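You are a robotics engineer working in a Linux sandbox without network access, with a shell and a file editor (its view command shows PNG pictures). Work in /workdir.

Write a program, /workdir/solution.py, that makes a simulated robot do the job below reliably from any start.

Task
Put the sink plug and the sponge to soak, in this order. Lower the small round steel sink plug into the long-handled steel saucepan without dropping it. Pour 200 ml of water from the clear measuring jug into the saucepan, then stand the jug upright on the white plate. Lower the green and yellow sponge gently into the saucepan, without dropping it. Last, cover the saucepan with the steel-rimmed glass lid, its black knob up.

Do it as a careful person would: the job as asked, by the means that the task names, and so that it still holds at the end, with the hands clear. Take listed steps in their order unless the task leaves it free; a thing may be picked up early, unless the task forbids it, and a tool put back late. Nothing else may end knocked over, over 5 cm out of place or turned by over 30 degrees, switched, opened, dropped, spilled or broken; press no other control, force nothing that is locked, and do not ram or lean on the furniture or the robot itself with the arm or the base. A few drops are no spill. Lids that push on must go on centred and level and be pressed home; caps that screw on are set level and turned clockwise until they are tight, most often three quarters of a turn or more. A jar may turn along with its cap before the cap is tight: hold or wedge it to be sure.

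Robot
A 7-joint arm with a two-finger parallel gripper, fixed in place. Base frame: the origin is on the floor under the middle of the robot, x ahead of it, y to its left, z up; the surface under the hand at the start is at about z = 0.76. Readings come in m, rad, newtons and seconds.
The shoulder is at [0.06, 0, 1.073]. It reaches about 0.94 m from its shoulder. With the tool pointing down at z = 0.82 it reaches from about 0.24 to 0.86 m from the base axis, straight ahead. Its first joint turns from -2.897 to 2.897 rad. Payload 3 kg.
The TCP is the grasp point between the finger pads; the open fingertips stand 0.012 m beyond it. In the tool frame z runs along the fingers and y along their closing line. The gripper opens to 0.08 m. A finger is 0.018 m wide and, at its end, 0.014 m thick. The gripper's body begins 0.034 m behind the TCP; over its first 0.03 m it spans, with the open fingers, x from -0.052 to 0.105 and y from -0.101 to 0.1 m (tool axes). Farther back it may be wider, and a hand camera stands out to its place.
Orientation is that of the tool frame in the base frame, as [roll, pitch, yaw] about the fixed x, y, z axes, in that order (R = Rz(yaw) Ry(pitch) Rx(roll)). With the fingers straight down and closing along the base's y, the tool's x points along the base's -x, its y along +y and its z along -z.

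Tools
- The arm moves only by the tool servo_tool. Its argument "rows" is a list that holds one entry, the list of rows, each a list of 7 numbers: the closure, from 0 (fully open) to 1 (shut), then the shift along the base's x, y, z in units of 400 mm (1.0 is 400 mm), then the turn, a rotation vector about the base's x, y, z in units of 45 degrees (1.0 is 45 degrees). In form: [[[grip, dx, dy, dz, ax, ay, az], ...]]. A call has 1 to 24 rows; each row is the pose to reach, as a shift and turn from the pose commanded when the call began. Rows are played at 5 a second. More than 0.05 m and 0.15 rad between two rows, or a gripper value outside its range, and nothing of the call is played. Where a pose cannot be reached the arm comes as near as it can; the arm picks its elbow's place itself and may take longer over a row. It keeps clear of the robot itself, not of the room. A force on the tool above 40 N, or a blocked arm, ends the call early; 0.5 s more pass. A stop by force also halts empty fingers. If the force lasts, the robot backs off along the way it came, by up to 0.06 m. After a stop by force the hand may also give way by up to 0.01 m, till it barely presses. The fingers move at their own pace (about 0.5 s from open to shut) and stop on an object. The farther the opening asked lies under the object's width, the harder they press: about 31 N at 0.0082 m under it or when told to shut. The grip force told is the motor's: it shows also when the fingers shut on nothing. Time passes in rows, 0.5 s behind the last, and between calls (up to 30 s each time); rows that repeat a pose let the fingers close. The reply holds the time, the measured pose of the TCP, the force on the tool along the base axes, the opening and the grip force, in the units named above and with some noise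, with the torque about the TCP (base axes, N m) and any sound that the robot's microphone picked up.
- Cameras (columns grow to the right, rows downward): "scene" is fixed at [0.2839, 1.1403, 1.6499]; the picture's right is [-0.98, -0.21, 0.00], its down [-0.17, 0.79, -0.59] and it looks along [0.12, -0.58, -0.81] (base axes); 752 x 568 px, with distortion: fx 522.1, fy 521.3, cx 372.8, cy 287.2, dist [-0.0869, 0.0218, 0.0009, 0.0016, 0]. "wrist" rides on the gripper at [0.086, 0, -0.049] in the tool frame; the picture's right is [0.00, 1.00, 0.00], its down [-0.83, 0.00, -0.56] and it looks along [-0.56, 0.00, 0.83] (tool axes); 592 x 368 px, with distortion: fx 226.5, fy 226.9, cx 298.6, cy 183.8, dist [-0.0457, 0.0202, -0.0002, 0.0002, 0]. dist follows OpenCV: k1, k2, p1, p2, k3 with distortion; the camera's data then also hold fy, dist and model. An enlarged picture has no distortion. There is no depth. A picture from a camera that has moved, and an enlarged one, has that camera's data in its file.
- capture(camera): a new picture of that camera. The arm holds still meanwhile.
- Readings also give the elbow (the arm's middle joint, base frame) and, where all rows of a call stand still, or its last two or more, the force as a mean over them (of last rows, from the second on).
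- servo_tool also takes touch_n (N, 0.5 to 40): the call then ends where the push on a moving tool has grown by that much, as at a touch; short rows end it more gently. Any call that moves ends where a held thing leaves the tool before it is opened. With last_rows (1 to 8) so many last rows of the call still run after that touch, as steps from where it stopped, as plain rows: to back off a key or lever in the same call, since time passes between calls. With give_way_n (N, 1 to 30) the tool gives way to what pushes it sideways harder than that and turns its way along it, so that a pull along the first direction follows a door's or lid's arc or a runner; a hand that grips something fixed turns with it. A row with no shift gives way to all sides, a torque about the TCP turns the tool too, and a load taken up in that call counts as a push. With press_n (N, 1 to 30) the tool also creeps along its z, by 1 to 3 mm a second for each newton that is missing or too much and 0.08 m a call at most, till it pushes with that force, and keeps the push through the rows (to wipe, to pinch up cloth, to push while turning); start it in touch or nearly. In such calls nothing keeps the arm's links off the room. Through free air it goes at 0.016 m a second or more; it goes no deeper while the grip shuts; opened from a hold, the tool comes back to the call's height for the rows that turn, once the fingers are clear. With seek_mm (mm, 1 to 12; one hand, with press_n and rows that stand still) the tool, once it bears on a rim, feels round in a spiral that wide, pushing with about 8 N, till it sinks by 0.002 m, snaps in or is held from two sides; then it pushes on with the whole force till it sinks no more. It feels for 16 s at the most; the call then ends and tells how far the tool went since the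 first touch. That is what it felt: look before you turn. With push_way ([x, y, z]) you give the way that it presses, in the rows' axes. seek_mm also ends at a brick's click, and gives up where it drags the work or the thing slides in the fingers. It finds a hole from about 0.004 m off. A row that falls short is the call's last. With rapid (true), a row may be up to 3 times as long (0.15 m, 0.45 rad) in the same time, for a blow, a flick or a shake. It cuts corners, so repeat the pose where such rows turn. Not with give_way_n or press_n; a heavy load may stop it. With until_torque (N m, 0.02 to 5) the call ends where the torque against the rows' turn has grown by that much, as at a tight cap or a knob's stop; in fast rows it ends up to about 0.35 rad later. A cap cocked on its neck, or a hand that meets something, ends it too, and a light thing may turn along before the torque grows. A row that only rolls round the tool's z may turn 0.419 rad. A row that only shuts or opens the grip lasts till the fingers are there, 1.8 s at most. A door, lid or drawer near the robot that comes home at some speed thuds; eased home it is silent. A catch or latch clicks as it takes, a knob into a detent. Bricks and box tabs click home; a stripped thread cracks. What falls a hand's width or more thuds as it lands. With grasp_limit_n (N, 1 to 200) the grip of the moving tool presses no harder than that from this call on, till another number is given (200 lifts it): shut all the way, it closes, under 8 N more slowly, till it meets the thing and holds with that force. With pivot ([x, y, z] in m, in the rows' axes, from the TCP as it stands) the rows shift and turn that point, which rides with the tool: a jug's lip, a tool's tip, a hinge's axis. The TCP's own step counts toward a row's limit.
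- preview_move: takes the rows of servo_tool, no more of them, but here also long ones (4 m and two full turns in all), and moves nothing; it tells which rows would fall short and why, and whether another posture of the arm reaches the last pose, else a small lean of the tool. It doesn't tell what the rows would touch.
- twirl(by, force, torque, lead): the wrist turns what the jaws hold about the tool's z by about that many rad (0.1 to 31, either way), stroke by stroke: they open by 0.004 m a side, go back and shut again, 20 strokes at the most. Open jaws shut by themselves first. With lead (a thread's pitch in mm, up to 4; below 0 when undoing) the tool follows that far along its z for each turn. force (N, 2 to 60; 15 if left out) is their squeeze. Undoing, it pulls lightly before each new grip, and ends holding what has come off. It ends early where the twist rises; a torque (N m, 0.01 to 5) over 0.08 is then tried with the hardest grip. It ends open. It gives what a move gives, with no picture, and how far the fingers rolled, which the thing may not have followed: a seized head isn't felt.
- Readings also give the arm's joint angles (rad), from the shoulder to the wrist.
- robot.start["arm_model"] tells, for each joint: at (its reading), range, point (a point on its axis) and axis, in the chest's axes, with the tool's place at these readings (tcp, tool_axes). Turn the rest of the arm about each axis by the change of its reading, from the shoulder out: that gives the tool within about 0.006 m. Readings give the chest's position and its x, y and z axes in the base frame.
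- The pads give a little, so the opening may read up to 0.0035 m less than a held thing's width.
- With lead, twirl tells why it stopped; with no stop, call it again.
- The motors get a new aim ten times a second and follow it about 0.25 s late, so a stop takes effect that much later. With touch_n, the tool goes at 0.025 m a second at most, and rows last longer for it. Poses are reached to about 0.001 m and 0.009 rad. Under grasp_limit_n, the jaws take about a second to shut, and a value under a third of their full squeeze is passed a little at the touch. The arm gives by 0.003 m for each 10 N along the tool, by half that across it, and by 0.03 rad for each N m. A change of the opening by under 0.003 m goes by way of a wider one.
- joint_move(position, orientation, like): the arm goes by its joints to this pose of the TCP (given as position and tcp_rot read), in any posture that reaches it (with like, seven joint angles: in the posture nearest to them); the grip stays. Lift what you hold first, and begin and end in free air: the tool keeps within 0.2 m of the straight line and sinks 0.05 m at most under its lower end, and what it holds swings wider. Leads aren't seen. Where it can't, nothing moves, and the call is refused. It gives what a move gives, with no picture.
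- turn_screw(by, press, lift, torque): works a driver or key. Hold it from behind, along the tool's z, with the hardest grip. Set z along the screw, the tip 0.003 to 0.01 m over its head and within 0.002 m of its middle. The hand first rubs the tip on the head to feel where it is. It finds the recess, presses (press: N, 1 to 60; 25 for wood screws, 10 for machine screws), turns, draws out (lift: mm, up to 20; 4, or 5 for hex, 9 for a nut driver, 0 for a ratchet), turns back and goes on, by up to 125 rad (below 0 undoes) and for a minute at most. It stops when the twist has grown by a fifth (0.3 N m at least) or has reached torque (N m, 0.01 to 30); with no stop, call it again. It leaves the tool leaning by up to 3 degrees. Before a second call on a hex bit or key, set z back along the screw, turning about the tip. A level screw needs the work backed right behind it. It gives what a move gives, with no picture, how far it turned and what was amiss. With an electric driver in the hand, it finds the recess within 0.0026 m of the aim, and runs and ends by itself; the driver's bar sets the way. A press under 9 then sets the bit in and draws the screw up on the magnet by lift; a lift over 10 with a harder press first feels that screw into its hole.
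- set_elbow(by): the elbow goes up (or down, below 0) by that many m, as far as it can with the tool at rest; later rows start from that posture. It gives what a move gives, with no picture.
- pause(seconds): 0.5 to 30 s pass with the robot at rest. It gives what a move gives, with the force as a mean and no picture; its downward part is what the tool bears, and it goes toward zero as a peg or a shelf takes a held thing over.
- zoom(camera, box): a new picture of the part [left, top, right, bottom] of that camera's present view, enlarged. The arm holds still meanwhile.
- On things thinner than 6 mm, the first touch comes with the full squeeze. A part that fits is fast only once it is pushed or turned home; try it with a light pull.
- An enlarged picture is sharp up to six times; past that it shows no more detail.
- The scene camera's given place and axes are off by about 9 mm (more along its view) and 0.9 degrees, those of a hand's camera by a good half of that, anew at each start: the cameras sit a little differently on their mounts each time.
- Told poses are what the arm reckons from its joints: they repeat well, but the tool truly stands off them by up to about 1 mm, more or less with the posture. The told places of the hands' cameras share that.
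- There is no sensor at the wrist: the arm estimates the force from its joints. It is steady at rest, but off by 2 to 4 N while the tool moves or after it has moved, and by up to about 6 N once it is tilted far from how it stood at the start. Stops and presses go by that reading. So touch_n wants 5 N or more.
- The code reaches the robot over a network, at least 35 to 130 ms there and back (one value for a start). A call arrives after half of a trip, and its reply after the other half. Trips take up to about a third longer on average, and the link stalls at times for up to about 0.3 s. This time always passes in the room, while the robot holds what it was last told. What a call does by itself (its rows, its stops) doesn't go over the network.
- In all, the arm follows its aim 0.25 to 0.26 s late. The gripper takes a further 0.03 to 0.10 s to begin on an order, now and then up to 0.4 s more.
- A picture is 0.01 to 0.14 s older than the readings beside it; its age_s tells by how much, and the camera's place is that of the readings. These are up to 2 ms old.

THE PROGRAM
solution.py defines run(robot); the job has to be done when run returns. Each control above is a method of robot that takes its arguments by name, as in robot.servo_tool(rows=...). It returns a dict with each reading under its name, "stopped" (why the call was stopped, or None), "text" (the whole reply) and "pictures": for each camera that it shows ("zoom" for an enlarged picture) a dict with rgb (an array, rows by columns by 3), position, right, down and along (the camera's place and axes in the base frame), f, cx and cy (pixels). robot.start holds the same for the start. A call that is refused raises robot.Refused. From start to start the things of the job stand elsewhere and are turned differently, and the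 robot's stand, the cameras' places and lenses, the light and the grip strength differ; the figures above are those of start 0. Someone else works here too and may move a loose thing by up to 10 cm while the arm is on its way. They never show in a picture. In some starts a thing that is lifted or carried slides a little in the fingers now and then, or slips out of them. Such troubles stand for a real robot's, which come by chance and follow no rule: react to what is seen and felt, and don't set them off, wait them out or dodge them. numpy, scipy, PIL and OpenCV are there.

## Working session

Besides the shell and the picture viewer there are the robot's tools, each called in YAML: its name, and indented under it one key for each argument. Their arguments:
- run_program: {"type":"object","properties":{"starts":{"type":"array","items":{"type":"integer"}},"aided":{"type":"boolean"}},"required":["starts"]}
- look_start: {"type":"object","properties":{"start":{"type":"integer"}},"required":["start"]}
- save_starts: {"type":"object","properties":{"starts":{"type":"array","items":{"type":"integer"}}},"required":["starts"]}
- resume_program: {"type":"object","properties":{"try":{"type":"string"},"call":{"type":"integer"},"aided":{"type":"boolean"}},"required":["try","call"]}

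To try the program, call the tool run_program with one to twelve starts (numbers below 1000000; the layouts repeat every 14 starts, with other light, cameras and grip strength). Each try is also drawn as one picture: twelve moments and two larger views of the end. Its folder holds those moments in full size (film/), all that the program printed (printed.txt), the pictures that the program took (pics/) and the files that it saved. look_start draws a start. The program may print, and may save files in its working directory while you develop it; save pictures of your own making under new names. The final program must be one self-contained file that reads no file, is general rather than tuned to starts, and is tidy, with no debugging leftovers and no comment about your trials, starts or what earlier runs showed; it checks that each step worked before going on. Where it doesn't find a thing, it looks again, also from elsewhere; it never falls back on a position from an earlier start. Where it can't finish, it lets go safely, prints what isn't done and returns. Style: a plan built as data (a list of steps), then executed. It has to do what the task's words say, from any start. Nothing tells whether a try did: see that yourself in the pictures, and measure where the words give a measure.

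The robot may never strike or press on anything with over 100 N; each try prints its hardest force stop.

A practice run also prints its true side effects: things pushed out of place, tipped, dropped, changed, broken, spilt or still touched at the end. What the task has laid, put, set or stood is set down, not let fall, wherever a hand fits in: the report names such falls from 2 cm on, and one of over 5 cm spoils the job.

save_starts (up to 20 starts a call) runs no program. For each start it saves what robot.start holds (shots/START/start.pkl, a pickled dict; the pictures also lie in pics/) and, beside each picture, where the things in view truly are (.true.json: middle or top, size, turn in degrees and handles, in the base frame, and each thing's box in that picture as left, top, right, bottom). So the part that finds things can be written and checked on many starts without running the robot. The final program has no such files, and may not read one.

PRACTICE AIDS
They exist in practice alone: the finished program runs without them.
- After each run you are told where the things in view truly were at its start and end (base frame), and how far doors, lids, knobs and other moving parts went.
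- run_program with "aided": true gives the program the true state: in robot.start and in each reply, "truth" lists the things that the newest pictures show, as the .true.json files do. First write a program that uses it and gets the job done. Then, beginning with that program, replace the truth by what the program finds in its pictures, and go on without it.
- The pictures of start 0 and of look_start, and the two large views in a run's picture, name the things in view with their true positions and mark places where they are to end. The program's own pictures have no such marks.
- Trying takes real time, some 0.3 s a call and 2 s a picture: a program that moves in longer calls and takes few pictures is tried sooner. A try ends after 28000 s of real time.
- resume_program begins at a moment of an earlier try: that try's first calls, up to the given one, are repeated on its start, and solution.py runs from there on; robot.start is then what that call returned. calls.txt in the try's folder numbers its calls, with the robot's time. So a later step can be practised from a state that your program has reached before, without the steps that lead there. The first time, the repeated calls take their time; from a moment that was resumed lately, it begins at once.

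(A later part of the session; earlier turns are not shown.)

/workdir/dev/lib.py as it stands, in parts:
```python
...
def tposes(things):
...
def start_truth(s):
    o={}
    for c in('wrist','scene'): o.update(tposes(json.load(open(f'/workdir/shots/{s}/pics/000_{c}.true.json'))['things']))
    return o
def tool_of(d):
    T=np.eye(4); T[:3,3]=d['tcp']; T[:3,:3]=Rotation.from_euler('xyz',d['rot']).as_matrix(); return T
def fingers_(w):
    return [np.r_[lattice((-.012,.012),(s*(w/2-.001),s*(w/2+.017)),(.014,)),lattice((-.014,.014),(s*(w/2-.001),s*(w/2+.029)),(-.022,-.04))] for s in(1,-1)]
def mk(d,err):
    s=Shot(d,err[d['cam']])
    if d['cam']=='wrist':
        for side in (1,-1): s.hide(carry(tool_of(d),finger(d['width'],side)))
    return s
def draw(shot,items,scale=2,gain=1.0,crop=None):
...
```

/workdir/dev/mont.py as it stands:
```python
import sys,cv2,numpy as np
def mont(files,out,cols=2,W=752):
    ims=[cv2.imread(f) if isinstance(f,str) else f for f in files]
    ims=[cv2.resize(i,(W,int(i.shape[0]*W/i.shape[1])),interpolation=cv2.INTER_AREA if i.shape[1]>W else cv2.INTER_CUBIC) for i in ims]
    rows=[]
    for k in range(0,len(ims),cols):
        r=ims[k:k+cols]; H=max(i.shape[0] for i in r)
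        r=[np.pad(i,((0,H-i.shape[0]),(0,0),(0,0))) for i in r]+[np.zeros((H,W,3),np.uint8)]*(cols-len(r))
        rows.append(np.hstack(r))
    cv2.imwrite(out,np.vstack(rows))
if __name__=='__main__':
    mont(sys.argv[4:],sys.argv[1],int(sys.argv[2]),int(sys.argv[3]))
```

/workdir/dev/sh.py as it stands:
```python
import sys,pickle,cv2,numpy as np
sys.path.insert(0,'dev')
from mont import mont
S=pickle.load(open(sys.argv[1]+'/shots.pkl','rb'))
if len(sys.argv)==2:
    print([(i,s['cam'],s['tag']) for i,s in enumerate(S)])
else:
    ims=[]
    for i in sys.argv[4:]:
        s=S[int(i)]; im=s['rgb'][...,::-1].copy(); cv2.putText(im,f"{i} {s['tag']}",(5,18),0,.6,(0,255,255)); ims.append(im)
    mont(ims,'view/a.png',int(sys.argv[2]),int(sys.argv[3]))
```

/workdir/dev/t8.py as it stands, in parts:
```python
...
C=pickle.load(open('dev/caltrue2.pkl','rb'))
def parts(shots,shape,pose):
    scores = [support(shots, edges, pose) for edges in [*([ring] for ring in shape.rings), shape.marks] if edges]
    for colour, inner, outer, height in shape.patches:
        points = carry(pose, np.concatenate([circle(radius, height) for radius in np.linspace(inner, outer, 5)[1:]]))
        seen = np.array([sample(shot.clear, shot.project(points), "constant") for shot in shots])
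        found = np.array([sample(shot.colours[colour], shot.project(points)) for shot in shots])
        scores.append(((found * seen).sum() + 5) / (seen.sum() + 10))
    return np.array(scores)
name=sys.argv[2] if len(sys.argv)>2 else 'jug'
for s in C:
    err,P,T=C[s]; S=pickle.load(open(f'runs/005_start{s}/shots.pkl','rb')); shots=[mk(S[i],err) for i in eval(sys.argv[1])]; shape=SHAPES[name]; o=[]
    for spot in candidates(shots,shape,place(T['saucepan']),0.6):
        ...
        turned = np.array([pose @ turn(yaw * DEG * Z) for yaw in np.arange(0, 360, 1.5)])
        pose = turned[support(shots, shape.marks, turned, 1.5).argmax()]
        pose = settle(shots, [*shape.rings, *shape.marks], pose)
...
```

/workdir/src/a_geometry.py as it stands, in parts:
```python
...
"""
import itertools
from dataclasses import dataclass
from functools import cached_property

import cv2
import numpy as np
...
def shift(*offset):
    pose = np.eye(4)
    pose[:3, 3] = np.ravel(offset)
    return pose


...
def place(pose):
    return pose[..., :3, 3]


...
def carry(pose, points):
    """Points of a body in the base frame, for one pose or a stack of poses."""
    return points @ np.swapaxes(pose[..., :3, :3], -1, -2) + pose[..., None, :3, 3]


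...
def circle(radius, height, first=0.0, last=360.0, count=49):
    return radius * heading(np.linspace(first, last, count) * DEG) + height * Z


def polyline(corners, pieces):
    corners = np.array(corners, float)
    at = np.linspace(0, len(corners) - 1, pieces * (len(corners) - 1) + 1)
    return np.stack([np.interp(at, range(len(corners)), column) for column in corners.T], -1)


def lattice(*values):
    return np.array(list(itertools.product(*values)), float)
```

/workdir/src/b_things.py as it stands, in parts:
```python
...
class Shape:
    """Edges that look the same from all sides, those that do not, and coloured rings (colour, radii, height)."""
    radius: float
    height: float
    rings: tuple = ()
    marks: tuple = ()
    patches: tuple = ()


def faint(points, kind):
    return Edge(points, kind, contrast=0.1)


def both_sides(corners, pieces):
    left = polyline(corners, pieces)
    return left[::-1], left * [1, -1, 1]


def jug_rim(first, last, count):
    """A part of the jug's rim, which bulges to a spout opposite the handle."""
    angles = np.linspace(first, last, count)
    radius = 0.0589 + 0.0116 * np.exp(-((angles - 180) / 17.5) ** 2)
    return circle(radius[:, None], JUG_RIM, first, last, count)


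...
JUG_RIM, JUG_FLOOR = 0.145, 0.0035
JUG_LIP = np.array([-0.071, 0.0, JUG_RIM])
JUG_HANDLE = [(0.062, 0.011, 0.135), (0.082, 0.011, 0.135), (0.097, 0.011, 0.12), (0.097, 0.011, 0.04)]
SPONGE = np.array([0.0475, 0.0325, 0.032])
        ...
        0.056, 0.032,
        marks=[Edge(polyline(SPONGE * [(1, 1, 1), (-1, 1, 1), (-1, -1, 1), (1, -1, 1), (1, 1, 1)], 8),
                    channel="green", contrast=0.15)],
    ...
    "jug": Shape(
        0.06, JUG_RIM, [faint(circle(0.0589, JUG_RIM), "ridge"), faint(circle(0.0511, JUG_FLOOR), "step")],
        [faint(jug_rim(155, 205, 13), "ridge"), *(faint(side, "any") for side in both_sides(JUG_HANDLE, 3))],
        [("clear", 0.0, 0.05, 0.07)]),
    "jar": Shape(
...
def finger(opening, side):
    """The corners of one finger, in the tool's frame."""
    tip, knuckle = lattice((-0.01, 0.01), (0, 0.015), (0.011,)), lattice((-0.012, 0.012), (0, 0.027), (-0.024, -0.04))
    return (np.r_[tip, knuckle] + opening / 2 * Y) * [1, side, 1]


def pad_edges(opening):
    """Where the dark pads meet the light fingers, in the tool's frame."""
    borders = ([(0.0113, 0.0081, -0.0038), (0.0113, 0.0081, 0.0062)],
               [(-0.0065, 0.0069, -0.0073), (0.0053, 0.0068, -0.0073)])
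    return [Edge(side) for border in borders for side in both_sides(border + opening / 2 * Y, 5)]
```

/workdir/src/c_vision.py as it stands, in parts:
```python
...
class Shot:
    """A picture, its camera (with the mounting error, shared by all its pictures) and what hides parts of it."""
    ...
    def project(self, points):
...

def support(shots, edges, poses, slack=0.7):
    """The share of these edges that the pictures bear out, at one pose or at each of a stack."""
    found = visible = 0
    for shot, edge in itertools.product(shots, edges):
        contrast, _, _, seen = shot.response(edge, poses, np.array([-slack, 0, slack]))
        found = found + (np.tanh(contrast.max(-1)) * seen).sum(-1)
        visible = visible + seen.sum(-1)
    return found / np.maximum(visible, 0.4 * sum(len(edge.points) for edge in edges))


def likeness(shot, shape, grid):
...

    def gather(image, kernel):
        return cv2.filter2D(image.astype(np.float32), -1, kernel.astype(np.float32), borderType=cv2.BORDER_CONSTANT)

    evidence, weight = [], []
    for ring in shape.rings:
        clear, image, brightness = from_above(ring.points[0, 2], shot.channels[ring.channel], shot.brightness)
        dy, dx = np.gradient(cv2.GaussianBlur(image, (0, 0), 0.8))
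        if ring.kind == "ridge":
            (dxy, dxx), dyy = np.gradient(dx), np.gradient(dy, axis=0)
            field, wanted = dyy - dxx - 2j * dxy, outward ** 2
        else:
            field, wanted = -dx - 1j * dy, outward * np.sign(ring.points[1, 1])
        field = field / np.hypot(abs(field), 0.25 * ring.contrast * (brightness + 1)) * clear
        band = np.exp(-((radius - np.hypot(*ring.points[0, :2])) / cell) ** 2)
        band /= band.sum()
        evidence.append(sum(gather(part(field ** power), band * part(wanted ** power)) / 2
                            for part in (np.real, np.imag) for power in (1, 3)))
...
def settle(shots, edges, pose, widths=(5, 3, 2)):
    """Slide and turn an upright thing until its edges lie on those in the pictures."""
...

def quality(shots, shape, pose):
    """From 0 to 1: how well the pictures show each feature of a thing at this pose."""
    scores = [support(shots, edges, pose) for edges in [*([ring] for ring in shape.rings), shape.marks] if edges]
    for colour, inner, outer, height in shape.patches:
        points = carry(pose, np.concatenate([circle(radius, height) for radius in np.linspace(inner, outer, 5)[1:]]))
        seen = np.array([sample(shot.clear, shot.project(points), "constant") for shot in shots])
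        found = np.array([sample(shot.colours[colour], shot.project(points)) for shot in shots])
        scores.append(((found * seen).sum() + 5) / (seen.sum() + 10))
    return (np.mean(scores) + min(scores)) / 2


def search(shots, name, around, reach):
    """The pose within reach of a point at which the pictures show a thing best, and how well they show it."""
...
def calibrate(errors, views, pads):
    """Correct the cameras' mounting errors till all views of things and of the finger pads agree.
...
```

```bash
cd /workdir && python - <<'E'
p='/workdir/src/a_geometry.py'; s=open(p).read()
a=s.index("def polyline"); b=s.index("def lattice")
s=s[:a]+'''def polyline(corners, pieces):
    corners = np.array(corners, float)
    length = np.r_[0, np.cumsum(np.linalg.norm(np.diff(corners, axis=0), axis=1))]
    return np.stack([np.interp(np.linspace(0, length[-1], pieces + 1), length, column) for column in corners.T], -1)


'''+s[b:]; open(p,'w').write(s)
p='/workdir/src/b_things.py'; s=open(p).read()
s=s.replace("(1, 1, 1)], 8)","(1, 1, 1)], 44)").replace("both_sides(JUG_HANDLE, 3)","both_sides(JUG_HANDLE, 7)").replace("(0.097, 0.011, 0.04)","(0.097, 0.011, 0.09)")
s=s.replace('faint(circle(0.0511, JUG_FLOOR), "step")','faint(circle(0.0511, JUG_FLOOR), "any")')
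s=s.replace("    patches: tuple = ()\n","    patches: tuple = ()\n    clear: bool = False\n").replace('[("clear", 0.0, 0.05, 0.07)])','[("clear", 0.0, 0.05, 0.07)], clear=True)')
open(p,'w').write(s)
p='/workdir/src/c_vision.py'; s=open(p).read()
s=s.replace('''        if ring.kind == "ridge":
            (dxy''','''        if ring.kind == "any":
            field, wanted = (dx + 1j * dy) ** 2 / (np.hypot(dx, dy) + 1e-6), outward ** 2
        elif ring.kind == "ridge":
            (dxy''')
s=s.replace('''def quality(shots, shape, pose):
    """From 0 to 1: how well the pictures show each feature of a thing at this pose."""
''','''def silhouette(shot, shape, pose):
    points = np.concatenate([ring.points for ring in shape.rings])
    hull = cv2.convexHull(shot.project(carry(pose, points)).astype(np.float32), clockwise=True, returnPoints=False)
    return faint(polyline(points[[*hull[:, 0], hull[0, 0]]], 60), "step")


def quality(shots, shape, pose):
    scores = parts(shots, shape, pose)
    return (np.mean(scores) + min(scores)) / 2


def parts(shots, shape, pose):
    """From 0 to 1: how well the pictures show each feature of a thing at this pose."""
''')
s=s.replace('''(seen.sum() + 10))
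    return (np.mean(scores) + min(scores)) / 2
''','''(seen.sum() + 10))
    if shape.clear:
        scores.append(support([(shot, silhouette(shot, shape, pose)) for shot in shots], pose))
    return np.array(scores)
''')
s=s.replace("def support(shots, edges, poses, slack=0.7):","def support(pairs, poses, slack=0.7):").replace('''    found = visible = 0
    for shot, edge in itertools.product(shots, edges):
''','''    found = visible = pieces = 0
    for shot, edge in pairs:
''').replace('''        visible = visible + seen.sum(-1)
    return found / np.maximum(visible, 0.4 * sum(len(edge.points) for edge in edges))''','''        visible, pieces = visible + seen.sum(-1), pieces + seen.shape[-1]
    return found / np.maximum(visible, 0.3 * pieces)''')
s=s.replace("support(shots, edges, pose)","support(product(shots, edges), pose)").replace("support(shots, shape.marks, turned","support(product(shots, shape.marks), turned").replace("itertools.product","product")
s=s.replace("found = found + (np.tanh(contrast.max(-1)) * seen).sum(-1)","strength = contrast.max(-1)\n        found = found + (np.tanh(strength) / (1 + (strength / 8) ** 4) * seen).sum(-1)")
s=s.replace("count=4","count=6")
open(p,'w').write(s)
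p='/workdir/src/a_geometry.py'; s=open(p).read(); s=s.replace("import itertools\n","").replace("import cached_property\n","import cached_property\nfrom itertools import product\n").replace("itertools.product","product"); open(p,'w').write(s)
p='dev/t8.py'; s=open(p).read(); a=s.index('def parts'); b=s.index('name=sys'); s=s[:a]+s[b:]; s=s.replace("support(shots, shape.marks, turned","support(product(shots, shape.marks), turned"); open(p,'w').write(s)
E
python dev/t8.py "(0,2,4)";python dev/t8.py "(0,)"
```

```text
1 0.69 TRUE 1.0 0.4 [0.69 0.8  0.71 0.99 0.62] | 0.39 [-0.01 -0.04] [0.26 0.49 0.55 0.99 0.33] | 0.34 [-0.52  0.2 ] [0.21 0.72 0.73 0.46 0.25]
2 0.71 TRUE 1.0 0.2 [0.73 0.72 0.85 0.99 0.64] | 0.38 [0.45 0.25] [0.23 0.57 0.78 0.95 0.21] | 0.36 [-0.24  0.54] [0.12 0.84 0.65 0.98 0.36]
3 0.73 TRUE 1.4 0.1 [0.66 0.77 0.83 0.99 0.7 ] | 0.40 [0.45 0.25] [0.29 0.55 0.71 0.87 0.26] | 0.36 [-0.5   0.31] [0.29 0.58 0.82 0.35 0.26]
4 0.69 TRUE 0.8 0.2 [0.67 0.74 0.74 0.98 0.62] | 0.31 [0.45 0.25] [0.18 0.44 0.57 0.86 0.17] | 0.31 [0.45 0.3 ] [0.24 0.4  0.68 0.9  0.14]
5 0.67 TRUE 1.4 0.2 [0.65 0.67 0.72 0.97 0.61] | 0.33 [-0.02  0.46] [0.13 0.73 0.54 0.93 0.28] | 0.31 [-0.52  0.2 ] [0.12 0.74 0.82 0.43 0.39]
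6 0.70 TRUE 0.8 0.2 [0.65 0.79 0.69 0.99 0.67] | 0.40 [-0.52  0.2 ] [0.26 0.66 0.79 0.48 0.48] | 0.38 [0.34 0.02] [0.29 0.76 0.53 0.78 0.23]
7 0.65 TRUE 0.6 0.7 [0.69 0.67 0.7  0.98 0.57] | 0.32 [-0.5   0.31] [0.2  0.53 0.57 0.54 0.35] | 0.30 [0.45 0.25] [0.24 0.65 0.53 0.92 0.12]
9 0.68 TRUE 0.7 0.0 [0.68 0.79 0.82 0.98 0.58] | 0.33 [-0.52  0.2 ] [0.26 0.62 0.74 0.52 0.2 ] | 0.32 [-0.01  0.46] [0.16 0.56 0.7  0.96 0.15]
10 0.71 TRUE 2.0 0.2 [0.64 0.76 0.84 0.99 0.69] | 0.32 [0.45 0.3 ] [0.27 0.41 0.52 0.84 0.19] | 0.31 [-0.02  0.46] [0.14 0.66 0.4  0.98 0.18]
12 0.71 TRUE 1.1 0.3 [0.65 0.75 0.78 0.99 0.66] | 0.39 [-0.05  0.42] [0.27 0.62 0.5  0.98 0.25] | 0.35 [-0.03  0.01] [0.22 0.44 0.54 0.99 0.22]
13 0.65 TRUE 0.9 0.1 [0.72 0.72 0.75 0.99 0.56] | 0.38 [0.34 0.02] [0.21 0.77 0.58 0.85 0.35] | 0.33 [0.45 0.25] [0.22 0.6  0.55 0.87 0.18]
14 0.77 TRUE 0.7 1.0 [0.76 0.73 0.77 0.99 0.74] | 0.40 [ 0.01 -0.03] [0.29 0.42 0.46 0.99 0.36] | 0.38 [0.44 0.25] [0.33 0.6  0.72 0.87 0.21]
1 0.55 TRUE 2.4 177.9 [0.64 0.79 0.49 0.98 0.43] | 0.48 [-0.4   0.22] [0.4  0.69 0.78 0.73 0.36] | 0.40 [-0.49  0.  ] [0.24 0.83 0.92 0.44 0.36]
2 0.67 TRUE 1.2 0.9 [0.78 0.56 0.85 0.98 0.7 ] | 0.38 [-0.14  0.4 ] [0.27 0.6  0.43 0.88 0.27] | 0.29 [-0.    0.44] [0.07 0.62 0.65 0.89 0.28]
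3 0.73 TRUE 1.6 0.0 [0.67 0.73 0.82 0.98 0.73] | 0.43 [-0.18  0.42] [0.28 0.89 0.58 0.94 0.28] | 0.39 [-0.07  0.44] [0.36 0.47 0.53 0.95 0.27]
4 0.74 TRUE 1.2 0.3 [0.68 0.78 0.79 0.96 0.77] | 0.45 [-0.01  0.01] [0.32 0.51 0.59 0.98 0.54] | 0.38 [-0.2 -0. ] [0.33 0.85 0.63 0.93 0.17]
5 0.52 TRUE 1.0 145.5 [0.61 0.43 0.57 0.92 0.5 ] | 0.25 [0.44 0.29] [ 0.22  0.83  0.6   0.97 -0.03] | 0.24 [0.39 0.29] [0.03 0.64 0.27 0.95 0.37]
6 0.71 TRUE 0.7 0.1 [0.66 0.78 0.68 0.97 0.72] | 0.37 [-0.48  0.19] [0.21 0.39 0.91 0.77 0.31] | 0.33 [0.45 0.24] [0.22 0.49 0.55 0.97 0.18]
7 0.56 TRUE 0.8 33.3 [0.72 0.43 0.72 0.96 0.59] | 0.39 [0.36 0.25] [0.26 0.66 0.48 0.94 0.32] | 0.39 [-0.06  0.43] [0.19 0.74 0.85 0.94 0.25]
9 0.82 TRUE 0.6 0.2 [0.84 0.83 0.88 0.97 0.79] | 0.54 [-0.05  0.43] [0.48 0.48 0.53 0.97 0.56] | 0.37 [-0.5   0.17] [0.24 0.52 0.58 0.88 0.3 ]
10 0.69 TRUE 2.2 0.2 [0.61 0.68 0.86 0.97 0.68] | 0.47 [-0.32  0.4 ] [0.3  0.69 0.62 0.93 0.68] | 0.39 [-0.18  0.41] [0.22 0.71 0.62 0.93 0.33]
12 0.72 TRUE 1.5 0.5 [0.71 0.68 0.85 0.98 0.66] | 0.41 [-0.51  0.28] [0.68 0.52 0.75 0.75 0.23] | 0.38 [-0.52 -0.03] [0.51 0.62 0.66 0.29 0.31]
13 0.62 TRUE 2.7 164.4 [0.82 0.6  0.83 0.98 0.5 ] | 0.48 [-0.41  0.22] [0.43 0.67 0.66 0.65 0.4 ] | 0.45 [0.34 0.02] [0.3  0.78 0.6  0.96 0.41]
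14 0.69 TRUE 1.5 136.8 [0.77 0.7  0.69 0.98 0.62] | 0.39 [0.   0.43] [0.22 0.6  0.57 0.96 0.44] | 0.39 [-0.24  0.45] [0.18 0.77 0.79 0.97 0.24]
```

```bash
cd /workdir && python dev/sh.py runs/003_start8; cat > dev/t9.py <<'E'
from lib import *
C=pickle.load(open('dev/caltrue2.pkl','rb'))
hs=np.arange(0.008,0.12,0.00025)
for s in C:
    err,P,T=C[s]; S=pickle.load(open(f'runs/005_start{s}/shots.pkl','rb')); o=[]
    for i in (7,3,5,9):
        sh=mk(S[i],err); pose=settle([sh],[faint(jug_rim(0,360,73),'ridge'),SHAPES['jug'].rings[1]],T['jug'],(3,2))
        sc=np.array([support([(sh,faint(circle(0.048+0.0095*h/0.145,h),'any'))],pose,0) for h in hs]); o.append(f"{hs[sc.argmax()]*1000:.1f} {sc.max():.2f}/{np.median(sc):.2f}")
    print(s,o)
E
python dev/t9.py; rm -f view/a.png; python dev/sh.py runs/003_start8 3 600 3 5 7 13 19 22 23 30 31
```

```text
[(0, 'scene', 'at'), (1, 'wrist', 'at'), (2, 'wrist', 'shut'), (3, 'scene', 'lift'), (4, 'wrist', 'lift'), (5, 'wrist', 'wait'), (6, 'wrist', 'high'), (7, 'wrist', 'turned'), (8, 'wrist', '30'), (9, 'scene', '50'), (10, 'wrist', '50'), (11, 'scene', '58'), (12, 'wrist', '58'), (13, 'wrist', '58w'), (14, 'scene', '62'), (15, 'wrist', '62'), (16, 'wrist', '62w'), (17, 'scene', '66'), (18, 'wrist', '66'), (19, 'wrist', '66w'), (20, 'scene', 'back'), (21, 'wrist', 'back'), (22, 'scene', 'above'), (23, 'wrist', 'above'), (24, 'wrist', 'down'), (25, 'scene', 'open'), (26, 'wrist', 'open'), (27, 'scene', 'end'), (28, 'wrist', 'end'), (29, 'wrist', ''), (30, 'wrist', 'jug'), (31, 'scene', 'jug'), (32, 'scene', 'pan')]
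1 ['44.3 0.80/0.21', '8.0 0.70/0.36', '8.0 0.79/0.25', '8.8 0.75/0.13']
2 ['44.5 0.82/0.25', '45.0 0.70/0.36', '8.0 0.86/0.12', '8.2 0.75/0.15']
3 ['44.5 0.85/0.25', '11.0 0.64/0.34', '43.5 0.89/0.18', '45.3 0.78/0.18']
4 ['44.8 0.81/0.23', '8.2 0.73/0.35', '39.0 0.77/0.05', '46.3 0.78/0.19']
5 ['44.0 0.59/0.24', '43.3 0.68/0.34', '8.0 0.86/0.13', '8.8 0.73/0.14']
6 ['44.3 0.82/0.20', '46.8 0.70/0.36', '42.0 0.84/0.16', '45.3 0.80/0.15']
7 ['44.0 0.67/0.24', '42.0 0.67/0.38', '42.8 0.88/0.13', '45.8 0.79/0.17']
9 ['44.5 0.68/0.23', '10.5 0.75/0.38', '41.0 0.89/0.18', '46.0 0.82/0.16']
10 ['44.5 0.82/0.24', '10.5 0.67/0.33', '42.5 0.92/0.22', '44.8 0.81/0.16']
12 ['44.5 0.78/0.24', '47.5 0.65/0.37', '8.0 0.80/0.06', '45.8 0.76/0.17']
13 ['44.3 0.66/0.23', '42.3 0.67/0.35', '8.0 0.80/0.20', '46.3 0.80/0.17']
14 ['44.8 0.85/0.26', '9.5 0.81/0.43', '43.3 0.81/0.41', '46.5 0.67/0.19']
```

View /workdir/view/a.png

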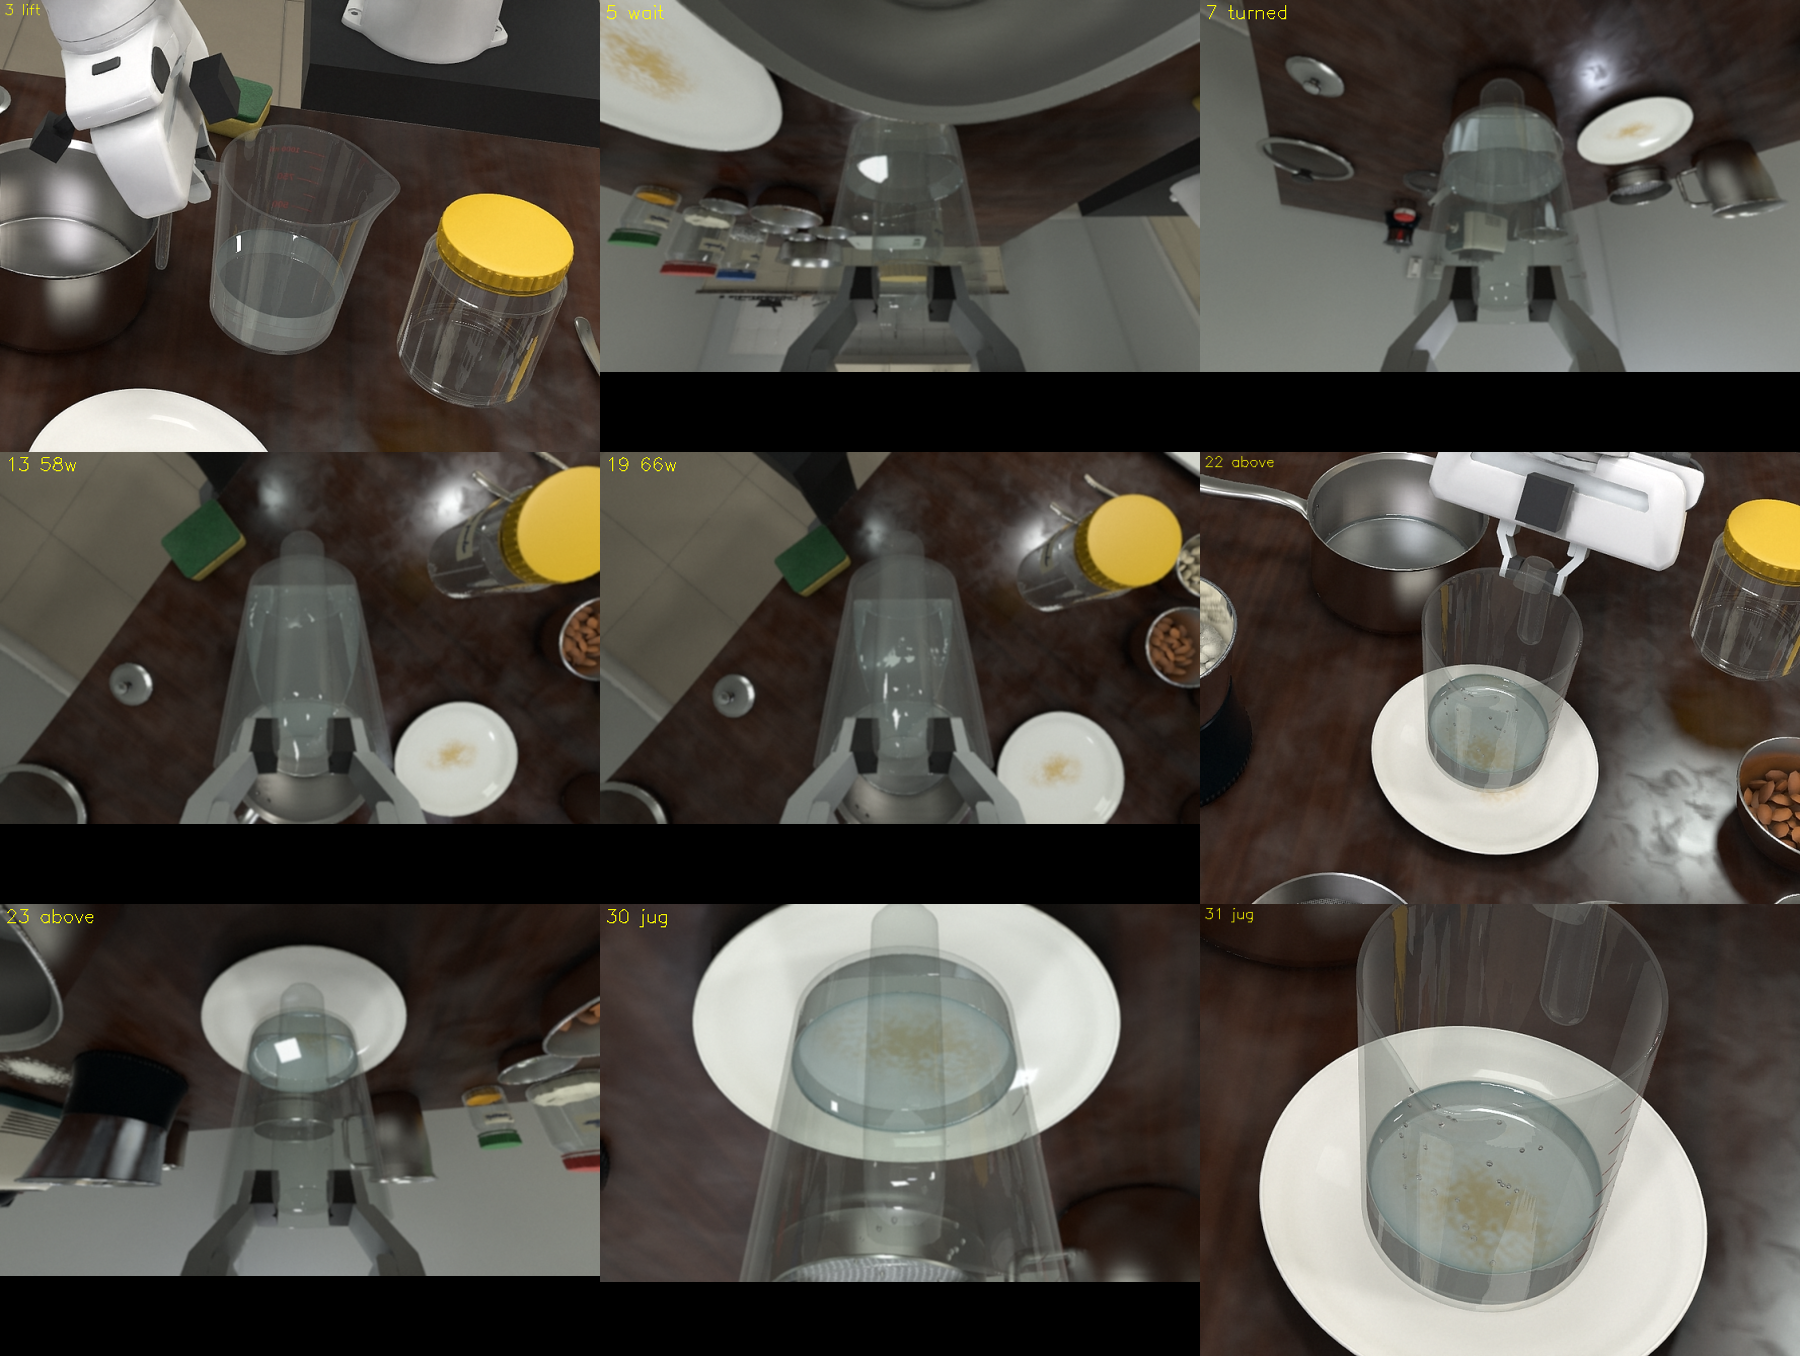

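```bash
cd /workdir && cat > dev/t10.py <<'E'
from lib import *
S2=pickle.load(open('runs/002_start8/shots.pkl','rb')); T=start_truth(8)
err=dict(wrist=np.zeros(6),scene=np.zeros(6)); views=[]
for i in (0,2,13,15,18,11):
    sh=mk(S2[i],err)
    for n in ('saucepan','plate','lid','plug','jar','grinder'):
        pose,q=search([sh],n,place(T[n]),0.06)
        if q>.7: views.append((sh,n,pose))
st=pickle.load(open('shots/8/start.pkl','rb')); sh=Shot(st['pictures']['scene'],err['scene'])
for n in ('saucepan','plate','lid','plug','jar','grinder'): views.append((sh,n,search([sh],n,place(T[n]),0.06)[0]))
P=calibrate(err,views,[(Shot(S2[i],err['wrist']),e,tool_of(S2[i])) for i in range(len(S2)) if S2[i]['cam']=='wrist' and 'dist' in S2[i] for e in pad_edges(S2[i]['width'])][:8])
print(err['wrist']*1000,{n:((place(P[n])-place(T[n]))[:2]*1000).round(1).tolist() for n in P}); pickle.dump(err,open('dev/err8.pkl','wb'))
S=pickle.load(open('runs/003_start8/shots.pkl','rb'))
hs=np.arange(0.012,0.12,0.00025)
for i in (30,31,27):
    sh=mk(S[i],err); pose=shift(0,0,.006)@tposes(S[31]['truth'])['jug']; pose=settle([sh],[faint(jug_rim(0,360,73),'ridge'),SHAPES['jug'].rings[1]],pose,(5,3,2))
    sc=np.array([support([(sh,faint(circle(0.048+0.0095*h/0.145,h),'any'))],pose,0) for h in hs]); print(i,f"{hs[sc.argmax()]*1000:.1f} {sc.max():.2f}/{np.median(sc):.2f}")
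for i in (5,7,13,16,19,21): print(i,[t for t in S[i]['truth'] if t['name']=='measuring jug'],np.degrees(np.arccos(-tool_of(S[i])[2,2])))
z=np.arange(0.0035,0.145,0.0001)+.00005; r=0.048+0.0095*z/0.145
for lip in (0.0575,0.06,0.0695):
    o=[]
    for th in (57,59,61,63,65,67,69,71,73,75):
        x=np.clip((-lip+(0.145-z)/np.tan(th*DEG))/r,-1,1); o.append(round((r*r*(np.pi-np.arccos(x)+x*np.sqrt(1-x*x))).sum()*100))
    print(lip,o)
ims=[]
g=np.linalg.inv(tool_of(S[2]))@T['jug']
for i in (2,7,13,19,21,23):
    sh=mk(S[i],err); pose=tool_of(S[i])@g; ims.append(draw(sh,[carry(pose,p) for p in (jug_rim(0,360,49),circle(.0505,.0035),*both_sides(JUG_HANDLE,7))],3,1.6)[:,500:1300])
mont(ims,'view/a.png',3,600)
E
rm -f view/a.png; python dev/t10.py
```

```text
Traceback (most recent call last):
  File "/workdir/dev/t10.py", line 5, in <module>
    sh=mk(S2[i],err)
  File "/workdir/dev/lib.py", line 29, in mk
    for side in (1,-1): s.hide(carry(tool_of(d),finger(d['width'],side)))
                                     ~~~~~~~^^^
  File "/workdir/dev/lib.py", line 23, in tool_of
    T=np.eye(4); T[:3,3]=d['tcp']; T[:3,:3]=Rotation.from_euler('xyz',d['rot']).as_matrix(); return T
                                            ~~~~~~~~~~~~~~~~~~~^^^^^^^^^^^^^^^^
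  File "scipy/spatial/transform/_rotation.pyx", line 1428, in scipy.spatial.transform._rotation.Rotation.from_euler
  File "scipy/spatial/transform/_rotation.pyx", line 541, in scipy.spatial.transform._rotation._format_angles
ValueError: Expected `angles` to be at most 2-dimensional with width equal to number of axes specified, got () for shape
```

View /workdir/view/a.png

```text
The path /workdir/view/a.png does not exist. Please provide a valid path.
```

```bash
cd /workdir && python - <<'E'
p='dev/lib.py'; s=open(p).read()
a=s.index("def tool_of"); b=s.index("def fingers_")
s=s[:a]+'''def campose(d):
    T=np.eye(4); T[:3,3]=d['position']; T[:3,:3]=Rotation.from_matrix(np.column_stack([d['right'],d['down'],d['along']])).as_matrix(); return T
_st=pickle.load(open('/workdir/shots/8/start.pkl','rb')); _T=np.eye(4); _T[:3,3]=_st['position']; _T[:3,:3]=Rotation.from_euler('xyz',_st['tcp_rot']).as_matrix(); CAMT=np.linalg.inv(_T)@campose(_st['pictures']['wrist'])
def tool_of(d):
    if d['cam']=='wrist': return campose(d)@np.linalg.inv(CAMT)
    T=np.eye(4); T[:3,3]=d['tcp']; T[:3,:3]=Rotation.from_euler('xyz',d['rot']).as_matrix(); return T
'''+s[b:]
s=s.replace("finger(d['width'],side)","finger(0.08 if d.get('width') is None else d['width'],side)")
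open(p,'w').write(s)
E
sed -i "s/pad_edges(S2\[i\]\['width'\])/pad_edges(0.08)/" dev/t10.py; rm -f view/a.png; python dev/t10.py
```

```text
[-1.03 -2.5  -7.22  9.35  3.73 -4.04] {'plate': [-1.4, 3.2], 'plug': [0.4, 2.5], 'saucepan': [-1.7, 1.9], 'lid': [0.6, 1.4], 'jar': [-3.1, 4.0], 'grinder': [-0.9, 1.6]}
30 24.3 0.58/0.26
31 27.3 0.46/0.20
27 25.8 0.70/0.25
5 [{'name': 'measuring jug', 'centre': [0.62, -0.176, 0.862], 'size': [0.173, 0.12, 0.145], 'yaw': -90.0, 'tilt': 1, 'foot_top_z': [0.789, 0.936], 'handles': [[0.62, -0.257, 0.87]]}] 29.932144314992676
7 [{'name': 'measuring jug', 'centre': [0.519, -0.253, 0.983], 'size': [0.173, 0.12, 0.145], 'yaw': 130.0, 'tilt': 1, 'foot_top_z': [0.908, 1.058], 'handles': [[0.467, -0.192, 0.992]]}] 29.98480161548541
13 [{'name': 'measuring jug', 'centre': [0.507, -0.24, 0.933], 'size': [0.173, 0.12, 0.145], 'yaw': 130.0, 'tilt': 59, 'foot_top_z': [0.821, 1.044], 'handles': [[0.484, -0.213, 1.006]]}] 28.01651373447095
16 [{'name': 'measuring jug', 'centre': [0.509, -0.242, 0.941], 'size': [0.173, 0.12, 0.145], 'yaw': 130.0, 'tilt': 63, 'foot_top_z': [0.83, 1.051], 'handles': [[0.49, -0.219, 1.016]]}] 31.74263725096837
19 [{'name': 'measuring jug', 'centre': [0.511, -0.244, 0.948], 'size': [0.173, 0.12, 0.145], 'yaw': 130.0, 'tilt': 67, 'foot_top_z': [0.84, 1.056], 'handles': [[0.495, -0.226, 1.025]]}] 36.01803201675674
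21 [{'name': 'measuring jug', 'centre': [0.518, -0.253, 0.984], 'size': [0.173, 0.12, 0.145], 'yaw': 130.0, 'tilt': 1, 'foot_top_z': [0.909, 1.058], 'handles': [[0.467, -0.192, 0.993]]}] 30.00849588758253
0.0575 [455, 409, 365, 323, 282, 243, 207, 172, 139, 109]
0.06 [425, 379, 336, 294, 254, 216, 180, 147, 116, 87]
0.0695 [319, 275, 234, 196, 160, 127, 97, 71, 48, 29]
```

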